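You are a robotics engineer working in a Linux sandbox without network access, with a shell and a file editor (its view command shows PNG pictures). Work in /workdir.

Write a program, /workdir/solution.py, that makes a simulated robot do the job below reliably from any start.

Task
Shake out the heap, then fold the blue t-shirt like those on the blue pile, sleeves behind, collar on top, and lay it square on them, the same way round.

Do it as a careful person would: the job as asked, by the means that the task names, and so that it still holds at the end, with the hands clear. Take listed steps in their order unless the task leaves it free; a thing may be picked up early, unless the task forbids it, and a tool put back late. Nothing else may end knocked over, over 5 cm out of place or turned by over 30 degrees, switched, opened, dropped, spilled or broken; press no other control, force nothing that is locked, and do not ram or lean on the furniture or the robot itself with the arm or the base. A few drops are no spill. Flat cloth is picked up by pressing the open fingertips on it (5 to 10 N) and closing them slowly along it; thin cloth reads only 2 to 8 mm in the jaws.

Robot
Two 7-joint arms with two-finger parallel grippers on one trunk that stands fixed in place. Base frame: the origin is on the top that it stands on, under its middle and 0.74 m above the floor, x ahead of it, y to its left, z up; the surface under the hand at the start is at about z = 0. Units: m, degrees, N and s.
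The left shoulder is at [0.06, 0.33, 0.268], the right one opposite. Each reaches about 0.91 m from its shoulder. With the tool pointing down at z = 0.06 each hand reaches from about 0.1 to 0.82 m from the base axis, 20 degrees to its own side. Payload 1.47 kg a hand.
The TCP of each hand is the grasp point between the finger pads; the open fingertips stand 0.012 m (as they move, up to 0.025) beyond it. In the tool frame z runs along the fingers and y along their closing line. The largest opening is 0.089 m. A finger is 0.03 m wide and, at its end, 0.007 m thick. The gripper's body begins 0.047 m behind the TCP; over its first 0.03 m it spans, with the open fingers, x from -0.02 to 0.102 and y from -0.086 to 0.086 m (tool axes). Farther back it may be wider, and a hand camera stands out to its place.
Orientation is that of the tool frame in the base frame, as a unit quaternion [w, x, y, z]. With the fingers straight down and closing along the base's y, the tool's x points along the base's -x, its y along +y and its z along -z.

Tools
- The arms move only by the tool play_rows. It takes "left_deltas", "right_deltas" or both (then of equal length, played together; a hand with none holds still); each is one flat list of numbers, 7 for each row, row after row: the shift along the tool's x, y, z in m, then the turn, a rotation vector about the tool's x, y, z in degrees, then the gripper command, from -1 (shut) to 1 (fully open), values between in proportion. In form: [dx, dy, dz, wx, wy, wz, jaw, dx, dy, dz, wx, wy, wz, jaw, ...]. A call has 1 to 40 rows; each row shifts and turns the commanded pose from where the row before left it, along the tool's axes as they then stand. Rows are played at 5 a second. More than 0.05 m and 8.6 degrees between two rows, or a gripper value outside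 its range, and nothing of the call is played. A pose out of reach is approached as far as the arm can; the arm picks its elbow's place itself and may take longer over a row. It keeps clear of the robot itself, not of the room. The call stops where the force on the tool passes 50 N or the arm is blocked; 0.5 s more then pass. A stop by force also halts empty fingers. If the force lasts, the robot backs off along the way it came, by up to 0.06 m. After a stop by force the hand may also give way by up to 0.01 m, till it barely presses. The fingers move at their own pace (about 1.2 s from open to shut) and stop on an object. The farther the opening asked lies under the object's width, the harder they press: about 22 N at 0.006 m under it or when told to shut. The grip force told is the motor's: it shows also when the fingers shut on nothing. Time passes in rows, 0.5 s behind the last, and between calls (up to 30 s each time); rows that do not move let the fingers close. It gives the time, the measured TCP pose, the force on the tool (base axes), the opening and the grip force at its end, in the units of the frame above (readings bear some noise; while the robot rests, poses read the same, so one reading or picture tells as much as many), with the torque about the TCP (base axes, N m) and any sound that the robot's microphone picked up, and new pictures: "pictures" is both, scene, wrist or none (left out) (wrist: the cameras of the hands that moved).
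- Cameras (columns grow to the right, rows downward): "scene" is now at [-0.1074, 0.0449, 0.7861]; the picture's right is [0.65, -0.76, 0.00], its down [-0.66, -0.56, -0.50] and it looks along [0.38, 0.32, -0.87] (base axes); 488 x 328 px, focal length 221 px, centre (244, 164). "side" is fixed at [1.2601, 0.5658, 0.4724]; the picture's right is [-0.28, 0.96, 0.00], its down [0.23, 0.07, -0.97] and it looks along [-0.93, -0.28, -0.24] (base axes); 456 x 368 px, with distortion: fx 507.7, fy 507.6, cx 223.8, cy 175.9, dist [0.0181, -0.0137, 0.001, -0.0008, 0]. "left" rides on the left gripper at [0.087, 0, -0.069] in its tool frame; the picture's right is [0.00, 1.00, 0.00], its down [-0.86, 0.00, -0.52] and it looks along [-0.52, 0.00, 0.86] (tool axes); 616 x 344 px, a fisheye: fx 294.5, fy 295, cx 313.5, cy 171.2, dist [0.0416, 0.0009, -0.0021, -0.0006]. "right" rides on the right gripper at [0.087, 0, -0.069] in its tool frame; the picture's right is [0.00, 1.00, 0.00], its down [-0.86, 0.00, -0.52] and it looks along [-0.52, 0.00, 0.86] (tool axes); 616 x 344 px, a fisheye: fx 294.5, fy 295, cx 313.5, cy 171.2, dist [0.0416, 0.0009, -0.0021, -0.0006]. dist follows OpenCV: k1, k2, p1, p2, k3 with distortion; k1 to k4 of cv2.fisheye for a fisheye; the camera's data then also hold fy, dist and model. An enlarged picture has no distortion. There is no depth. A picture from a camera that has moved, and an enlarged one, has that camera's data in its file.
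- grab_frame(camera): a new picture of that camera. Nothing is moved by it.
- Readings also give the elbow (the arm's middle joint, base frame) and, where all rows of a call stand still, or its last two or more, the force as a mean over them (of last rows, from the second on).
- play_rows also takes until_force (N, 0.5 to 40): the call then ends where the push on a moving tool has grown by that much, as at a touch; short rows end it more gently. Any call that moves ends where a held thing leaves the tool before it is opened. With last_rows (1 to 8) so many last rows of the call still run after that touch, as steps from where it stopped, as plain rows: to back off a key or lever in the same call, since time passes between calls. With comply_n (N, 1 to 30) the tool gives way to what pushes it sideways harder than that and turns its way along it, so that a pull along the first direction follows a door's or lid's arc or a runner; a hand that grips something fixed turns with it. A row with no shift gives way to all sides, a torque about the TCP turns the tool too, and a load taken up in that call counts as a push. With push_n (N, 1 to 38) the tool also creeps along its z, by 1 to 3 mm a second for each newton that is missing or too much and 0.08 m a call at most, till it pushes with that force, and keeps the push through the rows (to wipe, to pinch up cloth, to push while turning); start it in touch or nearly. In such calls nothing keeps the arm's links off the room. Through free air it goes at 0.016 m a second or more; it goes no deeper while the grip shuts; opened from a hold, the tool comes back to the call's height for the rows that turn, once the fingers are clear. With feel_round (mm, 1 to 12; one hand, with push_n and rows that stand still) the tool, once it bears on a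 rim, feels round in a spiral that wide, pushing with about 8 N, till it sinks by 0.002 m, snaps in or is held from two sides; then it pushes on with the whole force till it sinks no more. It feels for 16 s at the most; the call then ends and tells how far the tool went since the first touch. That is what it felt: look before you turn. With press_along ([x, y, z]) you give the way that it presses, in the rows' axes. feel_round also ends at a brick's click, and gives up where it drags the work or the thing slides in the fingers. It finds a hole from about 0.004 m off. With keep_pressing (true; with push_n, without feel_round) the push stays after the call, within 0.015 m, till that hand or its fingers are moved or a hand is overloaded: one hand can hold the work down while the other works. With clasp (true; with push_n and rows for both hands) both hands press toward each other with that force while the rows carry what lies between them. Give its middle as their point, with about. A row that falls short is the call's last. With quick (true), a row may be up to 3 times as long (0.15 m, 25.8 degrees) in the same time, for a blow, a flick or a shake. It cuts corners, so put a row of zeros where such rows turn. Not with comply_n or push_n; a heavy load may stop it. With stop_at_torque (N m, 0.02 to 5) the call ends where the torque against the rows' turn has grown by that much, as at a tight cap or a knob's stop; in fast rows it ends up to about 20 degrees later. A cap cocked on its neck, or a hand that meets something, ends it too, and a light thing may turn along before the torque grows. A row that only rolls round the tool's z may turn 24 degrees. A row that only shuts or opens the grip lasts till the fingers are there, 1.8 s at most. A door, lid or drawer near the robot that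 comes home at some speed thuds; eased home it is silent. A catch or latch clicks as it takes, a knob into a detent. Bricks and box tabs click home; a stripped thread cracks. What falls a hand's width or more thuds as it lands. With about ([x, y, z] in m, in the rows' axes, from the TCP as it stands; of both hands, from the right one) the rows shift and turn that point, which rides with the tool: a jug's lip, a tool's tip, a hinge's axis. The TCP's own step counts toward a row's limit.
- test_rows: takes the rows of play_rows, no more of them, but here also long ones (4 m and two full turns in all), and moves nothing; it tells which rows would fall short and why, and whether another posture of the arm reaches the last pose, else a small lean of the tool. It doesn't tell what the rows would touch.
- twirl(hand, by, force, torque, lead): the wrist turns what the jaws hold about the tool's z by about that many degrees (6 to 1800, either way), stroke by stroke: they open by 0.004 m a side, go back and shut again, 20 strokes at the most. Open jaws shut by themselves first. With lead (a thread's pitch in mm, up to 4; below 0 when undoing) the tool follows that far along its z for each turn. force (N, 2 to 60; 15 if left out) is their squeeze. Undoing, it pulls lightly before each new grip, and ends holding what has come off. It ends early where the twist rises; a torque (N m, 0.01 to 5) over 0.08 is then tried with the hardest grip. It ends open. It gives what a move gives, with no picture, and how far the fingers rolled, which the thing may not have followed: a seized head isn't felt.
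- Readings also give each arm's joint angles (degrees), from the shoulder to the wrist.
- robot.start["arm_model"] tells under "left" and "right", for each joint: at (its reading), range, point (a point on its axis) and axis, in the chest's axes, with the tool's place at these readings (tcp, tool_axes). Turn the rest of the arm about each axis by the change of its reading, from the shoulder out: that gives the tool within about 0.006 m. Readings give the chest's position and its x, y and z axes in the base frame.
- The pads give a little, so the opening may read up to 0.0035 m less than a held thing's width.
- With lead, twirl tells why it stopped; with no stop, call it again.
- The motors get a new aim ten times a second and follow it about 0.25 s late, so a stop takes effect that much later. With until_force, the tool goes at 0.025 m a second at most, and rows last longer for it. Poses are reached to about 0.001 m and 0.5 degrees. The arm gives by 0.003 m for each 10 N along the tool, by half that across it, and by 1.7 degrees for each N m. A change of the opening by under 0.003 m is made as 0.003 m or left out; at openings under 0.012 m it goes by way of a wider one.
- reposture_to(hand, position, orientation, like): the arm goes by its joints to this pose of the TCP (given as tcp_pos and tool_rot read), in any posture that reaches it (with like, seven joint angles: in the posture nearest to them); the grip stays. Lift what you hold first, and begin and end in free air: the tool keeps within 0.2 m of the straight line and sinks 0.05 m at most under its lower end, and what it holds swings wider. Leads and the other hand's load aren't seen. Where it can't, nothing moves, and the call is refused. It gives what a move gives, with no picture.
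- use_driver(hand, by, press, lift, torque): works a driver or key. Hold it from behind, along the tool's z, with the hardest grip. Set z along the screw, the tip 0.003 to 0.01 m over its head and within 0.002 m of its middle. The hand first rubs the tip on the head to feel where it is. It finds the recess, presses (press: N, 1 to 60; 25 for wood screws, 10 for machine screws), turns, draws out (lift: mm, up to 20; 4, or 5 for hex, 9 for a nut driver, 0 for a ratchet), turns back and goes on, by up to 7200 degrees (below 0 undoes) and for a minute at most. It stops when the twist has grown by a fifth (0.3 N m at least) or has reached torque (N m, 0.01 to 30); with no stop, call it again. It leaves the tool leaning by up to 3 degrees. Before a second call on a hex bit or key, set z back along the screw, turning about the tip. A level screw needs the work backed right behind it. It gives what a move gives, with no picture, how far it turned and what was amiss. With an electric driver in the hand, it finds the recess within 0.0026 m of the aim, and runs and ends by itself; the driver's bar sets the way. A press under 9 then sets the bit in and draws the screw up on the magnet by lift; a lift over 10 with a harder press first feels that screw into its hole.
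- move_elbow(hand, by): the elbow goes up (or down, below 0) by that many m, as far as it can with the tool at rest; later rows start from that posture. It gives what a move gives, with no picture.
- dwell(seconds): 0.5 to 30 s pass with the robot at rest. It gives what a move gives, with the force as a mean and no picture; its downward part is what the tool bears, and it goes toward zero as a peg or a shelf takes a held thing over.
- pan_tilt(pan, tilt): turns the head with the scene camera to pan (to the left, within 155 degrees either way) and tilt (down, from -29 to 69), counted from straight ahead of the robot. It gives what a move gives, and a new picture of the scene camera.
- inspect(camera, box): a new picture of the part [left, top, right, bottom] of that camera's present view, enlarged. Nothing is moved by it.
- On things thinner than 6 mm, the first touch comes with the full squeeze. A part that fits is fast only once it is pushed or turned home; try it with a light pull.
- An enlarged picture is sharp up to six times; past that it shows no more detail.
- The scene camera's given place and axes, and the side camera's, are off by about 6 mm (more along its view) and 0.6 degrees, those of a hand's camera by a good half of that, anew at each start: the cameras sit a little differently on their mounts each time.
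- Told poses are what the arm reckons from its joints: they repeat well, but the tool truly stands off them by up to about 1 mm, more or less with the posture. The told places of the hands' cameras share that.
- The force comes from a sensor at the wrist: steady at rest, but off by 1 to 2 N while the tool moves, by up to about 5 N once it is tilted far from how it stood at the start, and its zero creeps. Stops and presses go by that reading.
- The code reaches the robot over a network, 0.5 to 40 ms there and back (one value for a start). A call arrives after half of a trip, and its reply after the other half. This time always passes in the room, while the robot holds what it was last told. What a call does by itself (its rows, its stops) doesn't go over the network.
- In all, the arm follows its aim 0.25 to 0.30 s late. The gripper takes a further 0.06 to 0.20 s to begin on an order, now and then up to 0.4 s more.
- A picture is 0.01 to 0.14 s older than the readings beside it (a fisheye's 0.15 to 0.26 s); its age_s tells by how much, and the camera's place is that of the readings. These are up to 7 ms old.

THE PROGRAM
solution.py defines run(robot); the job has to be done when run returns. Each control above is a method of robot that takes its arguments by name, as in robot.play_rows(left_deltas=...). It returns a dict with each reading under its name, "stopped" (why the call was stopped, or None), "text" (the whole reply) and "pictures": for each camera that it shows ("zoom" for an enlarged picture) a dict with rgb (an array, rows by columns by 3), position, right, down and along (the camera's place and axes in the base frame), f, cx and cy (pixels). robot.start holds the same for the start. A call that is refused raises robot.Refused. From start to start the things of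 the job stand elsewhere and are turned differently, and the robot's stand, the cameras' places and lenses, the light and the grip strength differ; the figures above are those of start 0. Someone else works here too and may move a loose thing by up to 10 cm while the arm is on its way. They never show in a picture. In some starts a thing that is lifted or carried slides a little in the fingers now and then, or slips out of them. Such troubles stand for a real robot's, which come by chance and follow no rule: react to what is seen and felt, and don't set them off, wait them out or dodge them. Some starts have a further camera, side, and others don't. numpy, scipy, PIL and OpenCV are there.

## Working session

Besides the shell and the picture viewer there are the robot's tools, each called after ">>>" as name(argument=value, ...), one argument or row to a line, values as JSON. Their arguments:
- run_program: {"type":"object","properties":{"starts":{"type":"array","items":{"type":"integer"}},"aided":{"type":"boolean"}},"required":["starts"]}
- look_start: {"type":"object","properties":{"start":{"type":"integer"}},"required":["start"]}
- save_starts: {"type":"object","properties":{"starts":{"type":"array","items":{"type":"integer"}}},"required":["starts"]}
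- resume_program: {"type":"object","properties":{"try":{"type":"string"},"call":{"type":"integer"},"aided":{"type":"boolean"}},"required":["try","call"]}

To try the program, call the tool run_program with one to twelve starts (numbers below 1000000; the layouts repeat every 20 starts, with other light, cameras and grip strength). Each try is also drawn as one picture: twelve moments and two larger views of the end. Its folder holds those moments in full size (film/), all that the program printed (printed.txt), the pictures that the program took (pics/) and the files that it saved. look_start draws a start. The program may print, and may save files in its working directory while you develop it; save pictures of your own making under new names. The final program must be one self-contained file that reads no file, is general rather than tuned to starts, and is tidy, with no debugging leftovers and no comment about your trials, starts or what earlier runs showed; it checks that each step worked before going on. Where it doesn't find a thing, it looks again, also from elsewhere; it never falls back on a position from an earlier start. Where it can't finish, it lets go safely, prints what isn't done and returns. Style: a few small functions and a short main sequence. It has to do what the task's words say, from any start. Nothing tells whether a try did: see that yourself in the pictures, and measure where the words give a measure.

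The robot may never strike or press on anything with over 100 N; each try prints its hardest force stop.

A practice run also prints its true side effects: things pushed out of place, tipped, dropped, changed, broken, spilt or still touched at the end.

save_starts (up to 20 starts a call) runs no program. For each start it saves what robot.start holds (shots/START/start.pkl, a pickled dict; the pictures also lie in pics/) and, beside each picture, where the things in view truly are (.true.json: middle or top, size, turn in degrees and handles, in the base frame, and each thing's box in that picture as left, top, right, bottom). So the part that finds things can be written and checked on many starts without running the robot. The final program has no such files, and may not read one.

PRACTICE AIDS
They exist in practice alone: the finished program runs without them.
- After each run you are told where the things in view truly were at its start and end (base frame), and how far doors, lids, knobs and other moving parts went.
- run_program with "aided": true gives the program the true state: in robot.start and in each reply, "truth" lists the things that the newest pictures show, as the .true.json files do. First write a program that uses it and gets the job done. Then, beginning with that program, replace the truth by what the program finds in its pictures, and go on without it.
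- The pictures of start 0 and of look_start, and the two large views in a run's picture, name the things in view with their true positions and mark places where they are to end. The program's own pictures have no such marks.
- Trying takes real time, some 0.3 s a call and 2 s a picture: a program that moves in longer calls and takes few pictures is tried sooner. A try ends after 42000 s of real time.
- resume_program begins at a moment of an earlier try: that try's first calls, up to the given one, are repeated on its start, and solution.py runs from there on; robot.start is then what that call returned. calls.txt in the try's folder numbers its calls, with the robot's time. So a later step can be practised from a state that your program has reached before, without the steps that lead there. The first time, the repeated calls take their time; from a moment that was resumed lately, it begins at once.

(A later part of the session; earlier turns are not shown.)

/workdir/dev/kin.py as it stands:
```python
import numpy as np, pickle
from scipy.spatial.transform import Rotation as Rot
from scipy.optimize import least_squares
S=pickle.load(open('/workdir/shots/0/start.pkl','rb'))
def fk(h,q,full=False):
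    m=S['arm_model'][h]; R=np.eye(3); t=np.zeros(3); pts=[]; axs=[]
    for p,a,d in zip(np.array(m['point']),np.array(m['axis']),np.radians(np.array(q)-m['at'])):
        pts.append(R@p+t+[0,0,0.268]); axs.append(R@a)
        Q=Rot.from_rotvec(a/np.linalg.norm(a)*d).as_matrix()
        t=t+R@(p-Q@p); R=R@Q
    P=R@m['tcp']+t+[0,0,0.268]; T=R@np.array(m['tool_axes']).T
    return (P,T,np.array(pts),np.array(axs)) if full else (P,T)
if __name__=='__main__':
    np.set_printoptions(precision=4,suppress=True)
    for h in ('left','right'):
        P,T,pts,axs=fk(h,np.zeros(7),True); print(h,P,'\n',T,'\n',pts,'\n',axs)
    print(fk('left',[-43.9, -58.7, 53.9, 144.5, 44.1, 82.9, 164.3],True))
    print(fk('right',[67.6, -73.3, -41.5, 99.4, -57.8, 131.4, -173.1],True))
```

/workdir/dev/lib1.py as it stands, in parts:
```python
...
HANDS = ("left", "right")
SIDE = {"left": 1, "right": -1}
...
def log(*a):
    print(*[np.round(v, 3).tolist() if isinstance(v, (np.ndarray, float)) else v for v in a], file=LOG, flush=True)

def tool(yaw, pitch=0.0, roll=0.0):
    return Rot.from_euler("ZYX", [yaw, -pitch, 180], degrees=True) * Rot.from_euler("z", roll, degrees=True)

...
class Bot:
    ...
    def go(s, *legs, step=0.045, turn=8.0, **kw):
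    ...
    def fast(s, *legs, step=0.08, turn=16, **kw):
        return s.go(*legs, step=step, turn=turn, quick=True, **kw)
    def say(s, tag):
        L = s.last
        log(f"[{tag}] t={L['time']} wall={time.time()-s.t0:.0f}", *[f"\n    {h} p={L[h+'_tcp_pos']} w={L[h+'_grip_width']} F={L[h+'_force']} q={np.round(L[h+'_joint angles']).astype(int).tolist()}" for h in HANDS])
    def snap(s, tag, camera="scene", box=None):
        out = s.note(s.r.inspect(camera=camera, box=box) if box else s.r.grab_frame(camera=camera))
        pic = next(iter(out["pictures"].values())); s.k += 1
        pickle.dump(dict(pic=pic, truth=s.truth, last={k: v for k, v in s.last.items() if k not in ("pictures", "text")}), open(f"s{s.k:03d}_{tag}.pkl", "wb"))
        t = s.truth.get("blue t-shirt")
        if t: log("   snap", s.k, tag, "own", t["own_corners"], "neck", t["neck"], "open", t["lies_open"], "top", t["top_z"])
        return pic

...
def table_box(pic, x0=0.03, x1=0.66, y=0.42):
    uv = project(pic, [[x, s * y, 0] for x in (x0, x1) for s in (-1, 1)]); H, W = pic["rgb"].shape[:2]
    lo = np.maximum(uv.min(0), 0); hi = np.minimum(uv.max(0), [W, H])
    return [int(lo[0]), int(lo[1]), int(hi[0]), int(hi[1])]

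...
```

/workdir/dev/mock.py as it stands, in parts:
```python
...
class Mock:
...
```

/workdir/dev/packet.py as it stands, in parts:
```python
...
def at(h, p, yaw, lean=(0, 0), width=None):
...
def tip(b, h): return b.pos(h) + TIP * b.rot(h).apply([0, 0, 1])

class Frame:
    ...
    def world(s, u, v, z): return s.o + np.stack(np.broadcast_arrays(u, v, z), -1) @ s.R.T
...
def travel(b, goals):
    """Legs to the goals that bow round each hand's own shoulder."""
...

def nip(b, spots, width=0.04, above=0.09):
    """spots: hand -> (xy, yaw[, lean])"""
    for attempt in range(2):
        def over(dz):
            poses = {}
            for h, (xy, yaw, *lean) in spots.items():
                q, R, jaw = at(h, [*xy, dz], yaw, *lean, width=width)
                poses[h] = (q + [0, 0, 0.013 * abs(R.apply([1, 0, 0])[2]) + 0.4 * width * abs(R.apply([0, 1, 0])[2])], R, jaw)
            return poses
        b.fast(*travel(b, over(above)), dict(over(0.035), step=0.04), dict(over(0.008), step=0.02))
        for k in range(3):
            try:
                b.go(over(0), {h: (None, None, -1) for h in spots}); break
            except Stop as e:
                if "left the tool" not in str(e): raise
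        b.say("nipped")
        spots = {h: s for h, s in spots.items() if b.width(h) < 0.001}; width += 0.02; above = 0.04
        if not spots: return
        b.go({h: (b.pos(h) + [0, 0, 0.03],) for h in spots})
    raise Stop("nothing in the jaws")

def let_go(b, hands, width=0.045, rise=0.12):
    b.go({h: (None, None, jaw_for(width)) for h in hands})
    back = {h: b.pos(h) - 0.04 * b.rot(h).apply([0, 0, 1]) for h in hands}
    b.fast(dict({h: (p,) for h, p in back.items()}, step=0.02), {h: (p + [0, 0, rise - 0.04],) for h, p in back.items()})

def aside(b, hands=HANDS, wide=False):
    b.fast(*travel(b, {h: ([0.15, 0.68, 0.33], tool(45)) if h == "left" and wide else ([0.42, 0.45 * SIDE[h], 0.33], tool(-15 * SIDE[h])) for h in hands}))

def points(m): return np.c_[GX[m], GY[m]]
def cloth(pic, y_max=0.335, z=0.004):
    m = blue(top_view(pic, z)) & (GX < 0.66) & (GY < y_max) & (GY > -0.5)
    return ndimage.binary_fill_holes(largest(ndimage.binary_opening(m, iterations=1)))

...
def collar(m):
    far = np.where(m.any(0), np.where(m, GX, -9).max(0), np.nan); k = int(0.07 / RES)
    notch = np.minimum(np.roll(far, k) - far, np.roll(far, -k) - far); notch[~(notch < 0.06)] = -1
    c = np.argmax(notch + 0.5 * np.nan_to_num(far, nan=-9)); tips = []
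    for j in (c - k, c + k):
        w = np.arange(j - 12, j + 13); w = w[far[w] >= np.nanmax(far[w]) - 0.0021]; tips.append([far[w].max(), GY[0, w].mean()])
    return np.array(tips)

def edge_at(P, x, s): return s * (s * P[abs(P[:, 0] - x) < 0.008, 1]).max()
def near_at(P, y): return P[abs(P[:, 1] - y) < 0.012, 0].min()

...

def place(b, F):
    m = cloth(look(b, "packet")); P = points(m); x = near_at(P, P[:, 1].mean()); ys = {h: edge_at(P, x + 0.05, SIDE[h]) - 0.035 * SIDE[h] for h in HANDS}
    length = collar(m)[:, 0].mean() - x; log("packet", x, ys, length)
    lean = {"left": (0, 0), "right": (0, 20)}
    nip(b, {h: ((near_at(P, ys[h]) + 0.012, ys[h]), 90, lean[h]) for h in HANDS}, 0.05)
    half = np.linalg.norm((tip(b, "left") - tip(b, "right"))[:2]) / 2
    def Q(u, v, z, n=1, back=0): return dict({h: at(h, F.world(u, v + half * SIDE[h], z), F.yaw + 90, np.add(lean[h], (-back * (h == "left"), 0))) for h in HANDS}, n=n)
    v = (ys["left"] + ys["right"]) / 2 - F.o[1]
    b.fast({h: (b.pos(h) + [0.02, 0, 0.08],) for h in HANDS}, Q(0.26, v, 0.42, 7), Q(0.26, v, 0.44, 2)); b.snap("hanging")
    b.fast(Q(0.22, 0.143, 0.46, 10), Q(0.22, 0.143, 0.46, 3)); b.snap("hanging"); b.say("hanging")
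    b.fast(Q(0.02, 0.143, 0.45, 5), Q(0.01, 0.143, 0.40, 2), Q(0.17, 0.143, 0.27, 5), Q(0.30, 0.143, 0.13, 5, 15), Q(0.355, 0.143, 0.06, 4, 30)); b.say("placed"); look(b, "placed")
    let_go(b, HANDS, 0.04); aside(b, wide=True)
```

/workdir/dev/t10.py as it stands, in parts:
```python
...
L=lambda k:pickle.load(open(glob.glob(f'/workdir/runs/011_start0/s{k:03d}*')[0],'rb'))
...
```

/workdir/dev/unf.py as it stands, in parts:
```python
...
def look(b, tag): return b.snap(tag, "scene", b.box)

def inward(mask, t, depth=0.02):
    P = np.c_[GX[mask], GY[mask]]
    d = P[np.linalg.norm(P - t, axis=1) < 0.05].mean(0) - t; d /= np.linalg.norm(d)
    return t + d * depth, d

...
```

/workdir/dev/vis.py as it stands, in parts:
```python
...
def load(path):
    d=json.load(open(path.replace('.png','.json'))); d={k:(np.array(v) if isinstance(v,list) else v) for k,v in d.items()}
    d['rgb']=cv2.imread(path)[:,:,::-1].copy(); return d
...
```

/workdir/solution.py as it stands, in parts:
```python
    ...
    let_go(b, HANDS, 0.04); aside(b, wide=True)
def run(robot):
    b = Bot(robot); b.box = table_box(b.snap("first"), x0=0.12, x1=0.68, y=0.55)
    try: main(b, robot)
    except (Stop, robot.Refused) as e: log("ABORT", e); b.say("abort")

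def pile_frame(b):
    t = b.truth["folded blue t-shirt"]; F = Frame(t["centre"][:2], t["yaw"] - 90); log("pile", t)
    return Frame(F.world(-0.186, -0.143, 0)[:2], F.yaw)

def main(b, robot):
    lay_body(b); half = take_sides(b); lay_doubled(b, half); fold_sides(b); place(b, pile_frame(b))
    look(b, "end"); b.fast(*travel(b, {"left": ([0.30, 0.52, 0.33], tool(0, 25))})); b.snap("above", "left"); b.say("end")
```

View /workdir/v/a.png

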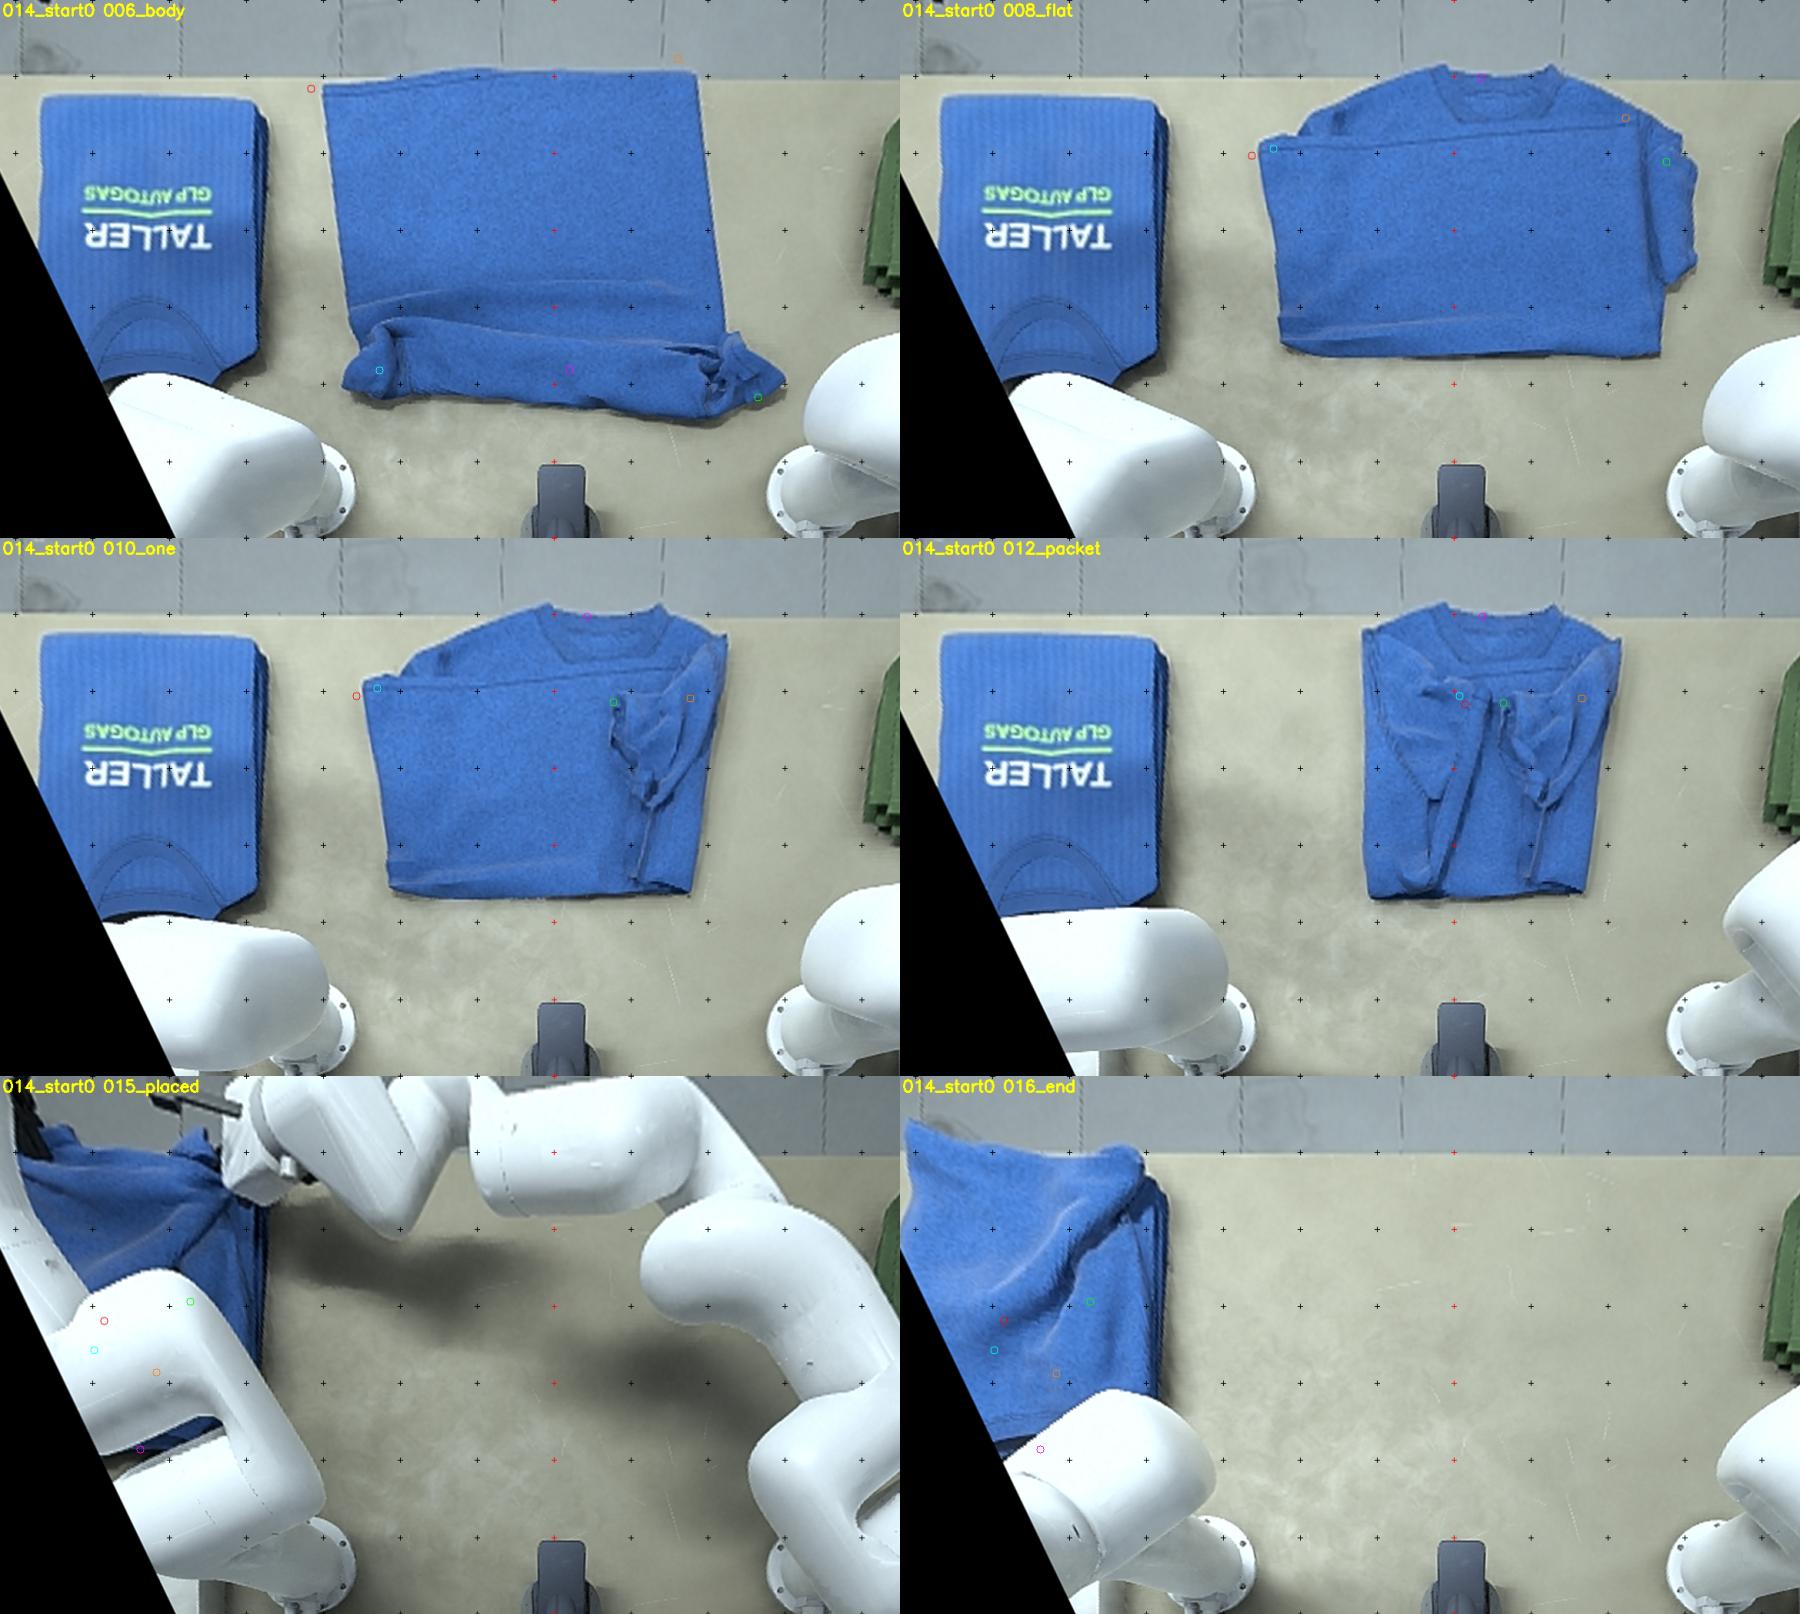

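View /workdir/v/m.png

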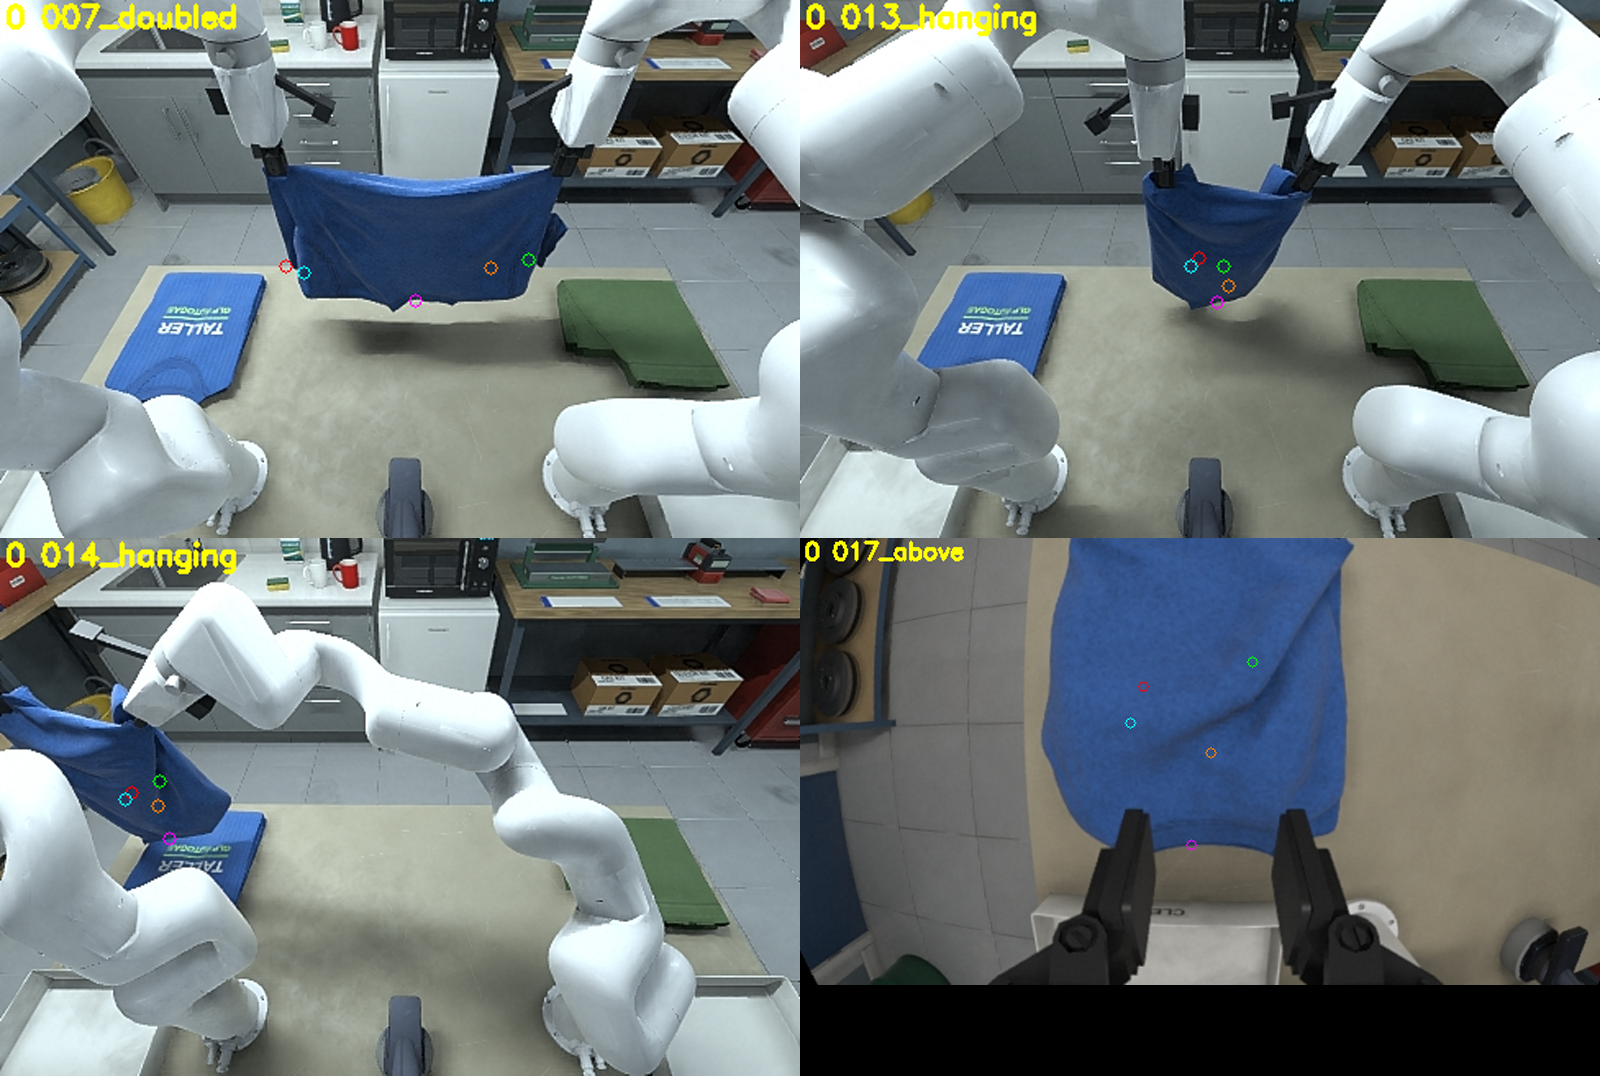

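```bash
cd /workdir; ls runs/002_start0/pics runs/003_start0/pics v | head -60; cat runs/014_start0/calls.txt | cut -c1-150; cat dev/mock.py dev/t10.py
```

```text
runs/002_start0/pics:
000_left.json
000_left.png
000_right.json
000_right.png
000_scene.json
000_scene.png
000_side.json
000_side.png
001_left.json
001_left.png
001_right.json
001_right.png
002_scene.json
002_scene.png
003_zoom.json
003_zoom.png
007_left.json
007_left.png
007_scene.json
007_scene.png
008_side.json
008_side.png

runs/003_start0/pics:
000_left.json
000_left.png
000_right.json
000_right.png
000_scene.json
000_scene.png
000_side.json
000_side.png
004_left.json
004_left.png
004_scene.json
004_scene.png
006_left.json
006_left.png
007_left.json
007_left.png
007_scene.json
007_scene.png
008_left.json
008_left.png
008_scene.json
008_scene.png
009_side.json
009_side.png
010_scene.json
010_scene.png
012_right.json
012_right.png

v:
a.png
all_left.png
all_scene.png
all_side.png
m.png
1 4.5 s reposture_to
2 7.1 s reposture_to
3 8.6 s pan_tilt
4 8.6 s inspect
5 11.8 s play_rows
6 17.5 s play_rows
7 20.9 s play_rows
8 20.9 s grab_frame
9 24.2 s play_rows
10 24.2 s inspect
11 26.6 s play_rows
12 30.1 s play_rows
13 32.5 s play_rows
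14 35.7 s play_rows
15 36.5 s play_rows
16 36.5 s grab_frame
17 39.7 s play_rows
18 39.7 s inspect
19 43.1 s play_rows
20 43.1 s inspect
21 45.3 s play_rows
22 48.7 s play_rows
23 51.5 s play_rows
24 54.1 s play_rows
25 54.9 s play_rows
26 54.9 s grab_frame
27 54.9 s grab_frame
28 58.9 s play_rows
29 58.9 s inspect
30 59.9 s play_rows
31 59.9 s inspect
32 60.7 s play_rows
33 60.7 s inspect
34 61.5 s play_rows
35 63.3 s play_rows
36 63.3 s inspect
37 64.9 s play_rows
38 66.1 s play_rows
39 68.2 s play_rows
40 68.2 s inspect
41 71.5 s play_rows
42 73.0 s play_rows
43 75.4 s play_rows
44 77.7 s play_rows
45 77.7 s grab_frame
46 82.3 s play_rows
47 83.8 s play_rows
48 85.0 s play_rows
49 87.4 s play_rows
50 87.4 s inspect
51 91.6 s play_rows
52 93.8 s play_rows
53 96.1 s play_rows
54 96.2 s inspect
55 97.5 s play_rows
56 98.7 s play_rows
57 101.5 s play_rows
58 101.5 s inspect
59 105.6 s play_rows
60 108.4 s play_rows
61 110.8 s play_rows
62 110.8 s inspect
63 112.1 s play_rows
64 113.3 s play_rows
65 116.1 s play_rows
66 116.1 s inspect
67 119.7 s play_rows
68 122.8 s play_rows
69 126.3 s play_rows
70 126.3 s grab_frame
71 129.5 s play_rows
72 129.5 s grab_frame
73 134.6 s play_rows
74 134.6 s inspect
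75 136.0 s play_rows
76 137.5 s play_rows
77 141.5 s play_rows
78 141.5 s inspect
79 142.9 s play_rows
80 142.9 s grab_frame
"""kinematic dry run: python dev/mock.py prog.py [start.pkl-like last state]"""
import sys,pickle,numpy as np,os
sys.path.insert(0,'/workdir/dev')
from scipy.spatial.transform import Rotation as Rot
from scipy.optimize import least_squares
import kin
LO=np.array([-360,-117,-360,-11,-360,-97,-360.]);HI=np.array([360,120,360,225,360,180,360.])
def segd(a,b,c,d):
    t=np.linspace(0,1,8)[:,None]; P=a+(b-a)*t; Q=c+(d-c)*t
    return np.linalg.norm(P[:,None]-Q[None],axis=2).min()
class Refused(Exception): pass
class Mock:
    Refused=Refused
    def __init__(s,last,pics):
        s.q={h:np.array(last[h+'_joint angles'],float) for h in('left','right')}; s.t=last['time']; s.pics=pics; s.n=0
        s.p={h:np.array(last[h+'_tcp_pos']) for h in s.q}; s.R={h:Rot.from_quat(np.roll(last[h+'_tool_rot'],-1)) for h in s.q}
        s.w={h:last[h+'_grip_width'] for h in s.q}; s.start=s.out(); s.start['pictures']=last.get('pictures',{})
    def out(s,**k):
        o=dict(time=round(s.t,1),stopped=None,text='',pictures={})
        for h in s.q:
            o.update({h+'_tcp_pos':s.p[h].round(4).tolist(),h+'_tool_rot':np.roll(s.R[h].as_quat(),1).tolist(),h+'_grip_width':s.w[h],h+'_force':[0,0,0],h+'_torque':[0,0,0],h+'_joint angles':s.q[h].tolist()})
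        o.update(k); return o
    def ik(s,h,p,R,q0):
        def f(q):
            P,T=kin.fk(h,q); return np.r_[(P-p)*100,(Rot.from_matrix(T)*R.inv()).as_rotvec()*30,(q-q0)*0.0005,q[2]*0.002]
        r=least_squares(f,q0,method='lm',max_nfev=300); return r.x,np.linalg.norm(r.fun[:6])/100
    def play_rows(s,left_deltas=None,right_deltas=None,quick=False,pictures=None,**kw):
        D={h:np.reshape(d,(-1,7)) for h,d in(('left',left_deltas),('right',right_deltas)) if d is not None}; n=len(next(iter(D.values()))); s.n+=1; W={}
        def warn(k,v,big=True):
            if k not in W or (v>W[k][0] if big else v<W[k][0]): W[k]=(round(float(v),3),i)
        for i in range(n):
            for h,d in D.items():
                r=d[i]; k=3 if quick else 1
                if np.linalg.norm(r[:3])>0.05*k+1e-9 or np.linalg.norm(r[3:6])>8.6*k+1e-9 and (np.linalg.norm(r[3:5])>1e-6 or abs(r[5])>24): raise Refused(f'row {r}')
                s.p[h]=s.p[h]+s.R[h].apply(r[:3]); s.R[h]=s.R[h]*Rot.from_rotvec(r[3:6],degrees=True); s.w[h]=max(0.005,(r[6]+1)*0.0445)
                q,e=s.ik(h,s.p[h],s.R[h],s.q[h]); dq=abs(q-s.q[h]).max(); s.q[h]=q
                if e>0.003: warn(h+' short',e)
                if dq>42: warn(h+' dq',dq)
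                ex=kin.fk(h,q,True)[2][3][0]
                if ex<-0.125: warn(h+' elbow x',ex,False)
                if q[3]>177: warn(h+' J4',q[3])
                if abs(q[6])>175: warn(h+' J7',abs(q[6]))
            A={}
            for h in s.q:
                P,T,pts,_=kin.fk(h,s.q[h],True); A[h]=[(pts[0]*[1,1,0],pts[0],.063),(pts[0],pts[3],.055),(pts[3],pts[5],.05),(pts[5],pts[6],.045),(pts[6],P-T[:,2]*.08,.045),(P-T[:,2]*.06-T[:,1]*.065,P-T[:,2]*.06+T[:,1]*.065,.022),(P-T[:,2]*.07,P-T[:,2]*.07+T[:,0]*.09,.022),(P-T[:,2]*.05,P+T[:,2]*.01,.016)]
            d=min(segd(a,b,c,e)-r-t for a,b,r in A['left'] for c,e,t in A['right'])
            if d<0.04: warn('gap',d,False)
        s.t+=n*0.2+0.5
        if W: print(f'call {s.n} t={s.t:.1f} rows {n}',W,{h:s.p[h].round(2).tolist() for h in D})
        return s.out()
    def reposture_to(s,hand,position,orientation,like=None):
        s.p[hand]=np.array(position); s.R[hand]=Rot.from_quat(np.roll(orientation,-1)); s.q[hand],_=s.ik(hand,s.p[hand],s.R[hand],np.array(like)); s.t+=4; return s.out()
    def pic(s): return s.out(pictures={'scene':s.pics(s)})
    def grab_frame(s,camera): return s.pic()
    def inspect(s,camera,box): return s.pic()
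    def pan_tilt(s,pan,tilt): return s.pic()
    def dwell(s,seconds): s.t+=seconds; return s.out()
def synth(polys,base):
    import cv2,vis
    pic=dict(base); im=np.zeros_like(base['rgb']); im[:]=(170,165,140)
    for P in polys:
        P=np.array(P,float); P=np.c_[P,np.zeros(len(P))] if P.shape[1]==2 else P
        cv2.fillPoly(im,[np.round((vis.project(pic,P)-.5)*16).astype(np.int32)],(60,100,180),shift=4)
    pic['rgb']=im; return pic
import sys,pickle,os,glob,numpy as np
sys.path.insert(0,'/workdir/dev'); import mock
os.chdir('/tmp')
L=lambda k:pickle.load(open(glob.glob(f'/workdir/runs/011_start0/s{k:03d}*')[0],'rb'))
G={}; exec(open('/workdir/solution.py').read(),G); base=L(1)['pic']
for cx,cy,yaw in ((0.365,0.52,0),(0.351,0.483,7),(0.385,0.543,-3),(0.37,0.543,7)):
    print('pile',cx,cy,yaw); F=G['Frame']((cx,cy),yaw); F=G['Frame'](F.world(-0.186,-0.143,0)[:2],yaw); G['pile_frame']=lambda b:F
    def shirt(l,r):
        h=[(0.024,0),(0.018,0.04),(0,0.072),(0.045,0.14),(0.07,0.2),(0.19,0.33),(0.27,0.27),(0.26,0.232),(0.37,0.232)]
        return [[(0.605-u,v-0.02) for u,v in [(u,min(v,l)) for u,v in h]+[(u,-min(v,r)) for u,v in h[::-1]]]]
    def pics(m):
        tag=sys._getframe(3).f_locals.get('tag')
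        if tag in('body','pull'): return mock.synth([[(0.18,0.23),(0.18,-0.23),(0.58,-0.23),(0.58,0.23)]],base)
        return mock.synth(shirt(*{'one':(1,.14),'packet':(.14,.14)}.get(tag,(1,1))),base)
    m=mock.Mock(L(1)['last'],pics); G['run'](m); print('end',m.t)
print(''.join(l for l in open('log.txt') if 'ABORT' in l))
```

```bash
cd /workdir
python - <<'E'
import pickle,glob
d=pickle.load(open(glob.glob('/workdir/runs/014_start0/s016*')[0],'rb'))
for k,v in d['truth'].items(): print(k,v)
E
cat dev/kin.py; python - <<'E'
import pickle,json
s=pickle.load(open('/workdir/shots/0/start.pkl','rb'))
print(json.dumps(s['arm_model']['left'])[:1500])
E
```

```text
blue t-shirt {'name': 'blue t-shirt', 'centre': [0.408, 0.544, 0.055], 'corners': [[0.227, 0.668, 0.036], [0.265, 0.387, 0.047], [0.559, 0.401, 0.046], [0.575, 0.65, 0.065]], 'top_z': 0.097, 'own_corners': [[0.381, 0.585, 0.041], [0.313, 0.516, 0.04], [0.406, 0.473, 0.04], [0.344, 0.598, 0.044]], 'lies_open': 0.3, 'neck': [0.215, 0.537, 0.041]}
folded blue t-shirt {'name': 'folded blue t-shirt', 'centre': [0.364, 0.53, 0.009], 'size': [0.286, 0.372, 0.02], 'yaw': 87.0, 'tilt': 0, 'foot_top_z': [-0.004, 0.022]}
green shorts {'name': 'green shorts', 'centre': [0.395, -0.564, 0.04], 'corners': [[0.234, -0.696, 0.039], [0.511, -0.7, 0.04], [0.522, -0.416, 0.032], [0.338, -0.381, 0.031]], 'top_z': 0.055, 'own_corners': [[0.338, -0.381, 0.031], [0.323, -0.398, 0.042], [0.243, -0.512, 0.033], [0.243, -0.501, 0.043]], 'lies_open': 0.33, 'neck': [0.235, -0.692, 0.049]}
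folded green shorts {'name': 'folded green shorts', 'centre': [0.391, -0.534, 0.008], 'size': [0.317, 0.278, 0.016], 'yaw': 89.0, 'tilt': 0, 'foot_top_z': [-0.003, 0.018]}
laundry tub {'name': 'laundry tub', 'centre': [0.015, 0.585, 0.03], 'size': [0.29, 0.22, 0.06], 'yaw': 90.0, 'tilt': 0, 'foot_top_z': [0.0, 0.06]}
import numpy as np, pickle
from scipy.spatial.transform import Rotation as Rot
from scipy.optimize import least_squares
S=pickle.load(open('/workdir/shots/0/start.pkl','rb'))
def fk(h,q,full=False):
    m=S['arm_model'][h]; R=np.eye(3); t=np.zeros(3); pts=[]; axs=[]
    for p,a,d in zip(np.array(m['point']),np.array(m['axis']),np.radians(np.array(q)-m['at'])):
        pts.append(R@p+t+[0,0,0.268]); axs.append(R@a)
        Q=Rot.from_rotvec(a/np.linalg.norm(a)*d).as_matrix()
        t=t+R@(p-Q@p); R=R@Q
    P=R@m['tcp']+t+[0,0,0.268]; T=R@np.array(m['tool_axes']).T
    return (P,T,np.array(pts),np.array(axs)) if full else (P,T)
if __name__=='__main__':
    np.set_printoptions(precision=4,suppress=True)
    for h in ('left','right'):
        P,T,pts,axs=fk(h,np.zeros(7),True); print(h,P,'\n',T,'\n',pts,'\n',axs)
    print(fk('left',[-43.9, -58.7, 53.9, 144.5, 44.1, 82.9, 164.3],True))
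    print(fk('right',[67.6, -73.3, -41.5, 99.4, -57.8, 131.4, -173.1],True))
{"at": [-55.98, -24.21, 16.3, 115.93, 6.68, 87.45, 138.68], "range": [[-175.0, 175.0], [-116.0, 118.0], [-175.0, 175.0], [-3.0, 181.0], [-175.0, 175.0], [-95.0, 178.0], [-175.0, 175.0]], "point": [[0.06, 0.33, 0.0], [0.06, 0.33, 0.0], [-0.0072, 0.2304, 0.2673], [0.0307, 0.2603, 0.2879], [0.296, 0.4819, 0.3495], [0.296, 0.4819, 0.3495], [0.3531, 0.532, 0.2525]], "axis": [[0.0, 0.0, -1.0], [-0.8289, 0.5594, 0.0], [0.2294, 0.3399, -0.912], [-0.6524, 0.7491, 0.1151], [-0.7499, -0.66, 0.0447], [-0.6607, 0.7506, -0.0012], [-0.0006, 0.001, 1.0]], "slides": [false, false, false, false, false, false, false], "tcp": [0.3532, 0.5318, 0.1027], "tool_axes": [[-1.0, -0.0006, -0.0006], [-0.0006, 1.0, -0.001], [0.0006, -0.001, -1.0]]}
```

```bash
cd /workdir; python - <<'E'
import re
s=open('dev/packet.py').read()
s=s.replace('''def nip(b, spots, width=0.04, above=0.09):''','''def nip(b, spots, width=0.04, above=0.09, push=None):''')
s=s.replace('''                b.go(over(0), {h: (None, None, -1) for h in spots}); break''','''                shove = [{h: (over(0)[h][0] + push[h], None, -1) for h in spots} | {"n": 2}] if push and k == 0 else []
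                b.go(*([over(0)] if k == 0 else []), *shove, {h: (None, None, -1) for h in spots}); break''')
s=s[:s.index('def place(')]+'''def place(b, F):
    m = cloth(look(b, "packet"), z=0.012); P = points(m); x = near_at(P, P[:, 1].mean()); ys = {h: edge_at(P, x + 0.03, SIDE[h]) for h in HANDS}
    xs = {h: near_at(P, ys[h] - 0.025 * SIDE[h]) + 0.02 for h in HANDS}
    length = collar(m)[:, 0].mean() - x; log("packet", xs, ys, length)
    aside_turn(b)
    nip(b, {h: ((xs[h], ys[h] - 0.008 * SIDE[h]), -180 * SIDE[h], (0, -12 * SIDE[h])) for h in HANDS}, 0.04, push={h: np.array([0, -0.015 * SIDE[h], 0]) for h in HANDS})
    half = np.linalg.norm((tip(b, "left") - tip(b, "right"))[:2]) / 2; log("half", half)
    def Q(u, v, z, turn, n=1, lean=35, wide=0): return dict({h: at(h, F.world(u, v + (half + wide) * SIDE[h], z), F.yaw - (180 - turn) * SIDE[h], (0, -lean * SIDE[h])) for h in HANDS}, n=n)
    v = (ys["left"] + ys["right"]) / 2 - F.o[1]
    b.fast(Q(0.09, v, 0.06, 0, 2, 15), Q(0.17, v, 0.22, 45, 4, 30), Q(0.27, v, 0.42, 90, 5, 45), Q(0.27, v, 0.44, 90, 2, 45)); b.snap("hanging"); b.say("hanging")
    for w in (0.004, 0.008, 0.012):
        b.go(Q(0.27, v, 0.44, 90, 3, 45, w)); b.say("wide")
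    b.snap("hanging"); b.snap("hanging", "side"); b.snap("hanging", "left"); half += 0.004
    b.fast(Q(0.22, 0.143, 0.46, 90, 10, 45), Q(0.22, 0.143, 0.46, 90, 3, 45)); b.say("hanging")
    b.fast(Q(0.02, 0.143, 0.45, 90, 5, 45), Q(0.01, 0.143, 0.40, 90, 2, 45), Q(0.16, 0.143, 0.27, 120, 5, 45), Q(0.29, 0.143, 0.13, 160, 5, 40), Q(length - 0.025, 0.143, 0.06, 180, 4)); b.say("placed"); look(b, "placed"); b.snap("placed", "side")
    let_go(b, HANDS, 0.03); aside(b, wide=True)

def aside_turn(b):
    b.fast({h: ([0.38, 0.28 * SIDE[h], 0.25], tool(-110 * SIDE[h])) for h in HANDS}, turn=24)
'''
open('dev/packet.py','w').write(s)
open('dev/e11.py','w').write('''def run(robot):
    b = Bot(robot); b.box = table_box(b.snap("first"), x0=0.12, x1=0.68, y=0.55)
    try: main(b, robot)
    except (Stop, robot.Refused) as e: log("ABORT", e); b.say("abort")

def pile_frame(b):
    F = Frame((0.369, 0.521), -1)
    return Frame(F.world(-0.186, -0.143, 0)[:2], F.yaw)

def main(b, robot):
    place(b, pile_frame(b))
    b.snap("end"); b.snap("end", "side"); b.fast(*travel(b, {"left": ([0.36, 0.52, 0.36], tool(0, 25))})); b.snap("above", "left"); b.say("end")
''')
t=open('dev/t10.py').read().replace("runs/011_start0","runs/014_start0").replace("mock.Mock(L(1)['last']","mock.Mock(L(12)['last']").replace("base=L(1)['pic']","base=L(12)['pic']")
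open('dev/t11.py','w').write(t)
E
cat dev/lib1.py dev/unf.py dev/packet.py dev/e11.py > solution.py; python dev/t11.py | head -40; grep -A2 '^\[' /tmp/log.txt | tail -30
```

```text
pile 0.365 0.52 0
call 9 t=135.0 rows 21 {'gap': (0.009, 6)} {'left': [0.52, 0.65, 0.08], 'right': [0.51, 0.38, 0.08]}
end 140.79999999999993
pile 0.351 0.483 7
call 4 t=123.9 rows 13 {'right J7': (177.949, 1)} {'left': [0.48, 0.15, 0.46], 'right': [0.51, -0.12, 0.46]}
call 9 t=135.0 rows 21 {'gap': (0.029, 6)} {'left': [0.49, 0.63, 0.08], 'right': [0.51, 0.37, 0.08]}
end 140.59999999999994
pile 0.385 0.543 -3
call 9 t=135.0 rows 21 {'gap': (0.015, 6)} {'left': [0.54, 0.67, 0.08], 'right': [0.53, 0.4, 0.07]}
end 140.79999999999993
pile 0.37 0.543 7
call 4 t=123.9 rows 13 {'right J7': (180.517, 1)} {'left': [0.51, 0.15, 0.46], 'right': [0.53, -0.12, 0.46]}
call 9 t=135.0 rows 21 {'gap': (0.023, 6), 'right dq': (66.099, 20)} {'left': [0.51, 0.69, 0.08], 'right': [0.53, 0.42, 0.07]}
call 11 t=136.8 rows 3 {'right dq': (60.562, 0)} {'left': [0.51, 0.72, 0.19], 'right': [0.52, 0.38, 0.16]}
end 140.79999999999993

    right p=[0.5251, 0.3954, 0.0737] w=0.005 F=[0, 0, 0] q=[57, 75, 0, 43, 65, 18, 4]
[end] t=140.8 wall=2 
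    left p=[0.36, 0.52, 0.36] w=0.03 F=[0, 0, 0] q=[-43, -40, 1, 137, 19, 65, -48] 
    right p=[0.42, -0.45, 0.33] w=0.03 F=[0, 0, 0] q=[-18, -19, -1, 120, 0, 80, -33]
--
[nipped] t=120.8 wall=0 
    left p=[0.252, 0.1021, 0.0273] w=0.005 F=[0, 0, 0] q=[53, -7, 0, 169, 40, 11, -165] 
    right p=[0.253, -0.1393, 0.0273] w=0.005 F=[0, 0, 0] q=[45, -12, 0, 172, 31, 17, -165]
--
[hanging] t=123.9 wall=1 
    left p=[0.5051, 0.1494, 0.4573] w=0.005 F=[0, 0, 0] q=[1, -5, 0, 97, 45, 88, -83] 
    right p=[0.5333, -0.1156, 0.4574] w=0.005 F=[0, 0, 0] q=[5, 0, 0, 91, 45, 85, -94]
[wide] t=125.0 wall=1 
    left p=[0.5046, 0.1533, 0.4573] w=0.005 F=[0, 0, 0] q=[0, -6, 0, 97, 45, 89, -84] 
    right p=[0.5339, -0.1196, 0.4573] w=0.005 F=[0, 0, 0] q=[5, 0, 0, 91, 45, 86, -95]
[wide] t=126.1 wall=1 
    left p=[0.5041, 0.1573, 0.4574] w=0.005 F=[0, 0, 0] q=[0, -6, 0, 97, 45, 89, -84] 
    right p=[0.5343, -0.1236, 0.4573] w=0.005 F=[0, 0, 0] q=[4, 1, 0, 91, 45, 86, -95]
[wide] t=127.2 wall=1 
    left p=[0.5036, 0.1613, 0.4573] w=0.005 F=[0, 0, 0] q=[-1, -6, 0, 97, 45, 89, -85] 
    right p=[0.5349, -0.1275, 0.4573] w=0.005 F=[0, 0, 0] q=[4, 1, 0, 91, 45, 86, -95]
[hanging] t=130.3 wall=1 
    left p=[0.3826, 0.6778, 0.4806] w=0.005 F=[0, 0, 0] q=[-63, 22, 0, 50, 33, 124, -132] 
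    right p=[0.4157, 0.4066, 0.4716] w=0.005 F=[0, 0, 0] q=[61, 40, 0, 50, 34, 35, -54]
[placed] t=135.0 wall=1 
    left p=[0.5053, 0.6946, 0.08] w=0.005 F=[0, 0, 0] q=[-49, 53, 0, 64, 22, 91, -47] 
    right p=[0.5278, 0.42, 0.0679] w=0.005 F=[0, 0, 0] q=[68, 97, -65, 22, 148, 25, -20]
[end] t=140.8 wall=2 
    left p=[0.36, 0.52, 0.36] w=0.03 F=[0, 0, 0] q=[-43, -40, 1, 137, 19, 65, -48] 
    right p=[0.42, -0.45, 0.33] w=0.03 F=[0, 0, 0] q=[-18, -19, -1, 120, 0, 80, -33]
```

```bash
cd /workdir; sed -i 's/-180 \* SIDE\[h\], (0, -12/-172 * SIDE[h], (0, -12/; s/Q(0.09, v, 0.06, 0, 2, 15)/Q(0.09, v, 0.06, 15, 2, 15)/; s/Q(0.17, v, 0.22, 45, 4, 30)/Q(0.17, v, 0.22, 55, 4, 30)/' dev/packet.py; cat dev/lib1.py dev/unf.py dev/packet.py dev/e11.py > solution.py; python dev/t11.py | head -20
```

```text
pile 0.365 0.52 0
call 9 t=135.0 rows 21 {'gap': (0.009, 6)} {'left': [0.52, 0.65, 0.08], 'right': [0.51, 0.38, 0.08]}
end 140.79999999999993
pile 0.351 0.483 7
call 9 t=135.0 rows 21 {'gap': (0.029, 6)} {'left': [0.49, 0.63, 0.08], 'right': [0.51, 0.37, 0.08]}
end 140.59999999999994
pile 0.385 0.543 -3
call 9 t=135.0 rows 21 {'gap': (0.015, 6)} {'left': [0.54, 0.67, 0.08], 'right': [0.53, 0.4, 0.07]}
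end 140.79999999999993
pile 0.37 0.543 7
call 9 t=135.0 rows 21 {'gap': (0.023, 6), 'right dq': (66.124, 20)} {'left': [0.51, 0.69, 0.08], 'right': [0.53, 0.42, 0.07]}
call 11 t=136.8 rows 3 {'right dq': (60.583, 0)} {'left': [0.51, 0.72, 0.19], 'right': [0.52, 0.38, 0.16]}
end 140.79999999999993
```

>>> resume_program(
  try="014_start0",
  call=66,
  aided=true,
)

```text
start 0: the program ran to its end; ended at 147 s after 24 calls; force stops 0; side effects: none; picture: runs/015_start0/film.png
truly, at the start (base frame, m): blue t-shirt middle [0.341, 0.198, 0.044], its own corners (two of the hem, then the upper outer ends) [[0.248, 0.19, 0.004], [0.352, 0.216, 0.002], [0.261, 0.073, 0.012], [0.273, 0.257, 0.001]], the middle of its top edge [0.451, 0.166, 0.005], 12% lying open; folded blue t-shirt middle [0.369, 0.521, 0.029], turned 89.0 degrees; folded blue t-shirt middle [0.364, 0.53, 0.009], turned 87.0 degrees
truly, at the end (base frame, m): blue t-shirt middle [0.373, 0.548, 0.042], its own corners (two of the hem, then the upper outer ends) [[0.314, 0.61, 0.041], [0.253, 0.506, 0.053], [0.321, 0.385, 0.044], [0.366, 0.677, 0.001]], the middle of its top edge [0.184, 0.524, 0.04], 39% lying open; green shorts middle [0.395, -0.564, 0.04], its own corners (two of the hem, then the upper outer ends) [[0.338, -0.381, 0.031], [0.323, -0.398, 0.042], [0.243, -0.512, 0.033], [0.243, -0.501, 0.043]], the middle of its top edge [0.235, -0.692, 0.049], 33% lying open; folded green shorts middle [0.373, -0.549, 0.024], turned 91.0 degrees; folded blue t-shirt middle [0.369, 0.521, 0.029], turned 89.0 degrees; folded green shorts middle [0.391, -0.534, 0.008], turned 89.0 degrees; folded blue t-shirt middle [0.364, 0.53, 0.009], turned 87.0 degrees
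```

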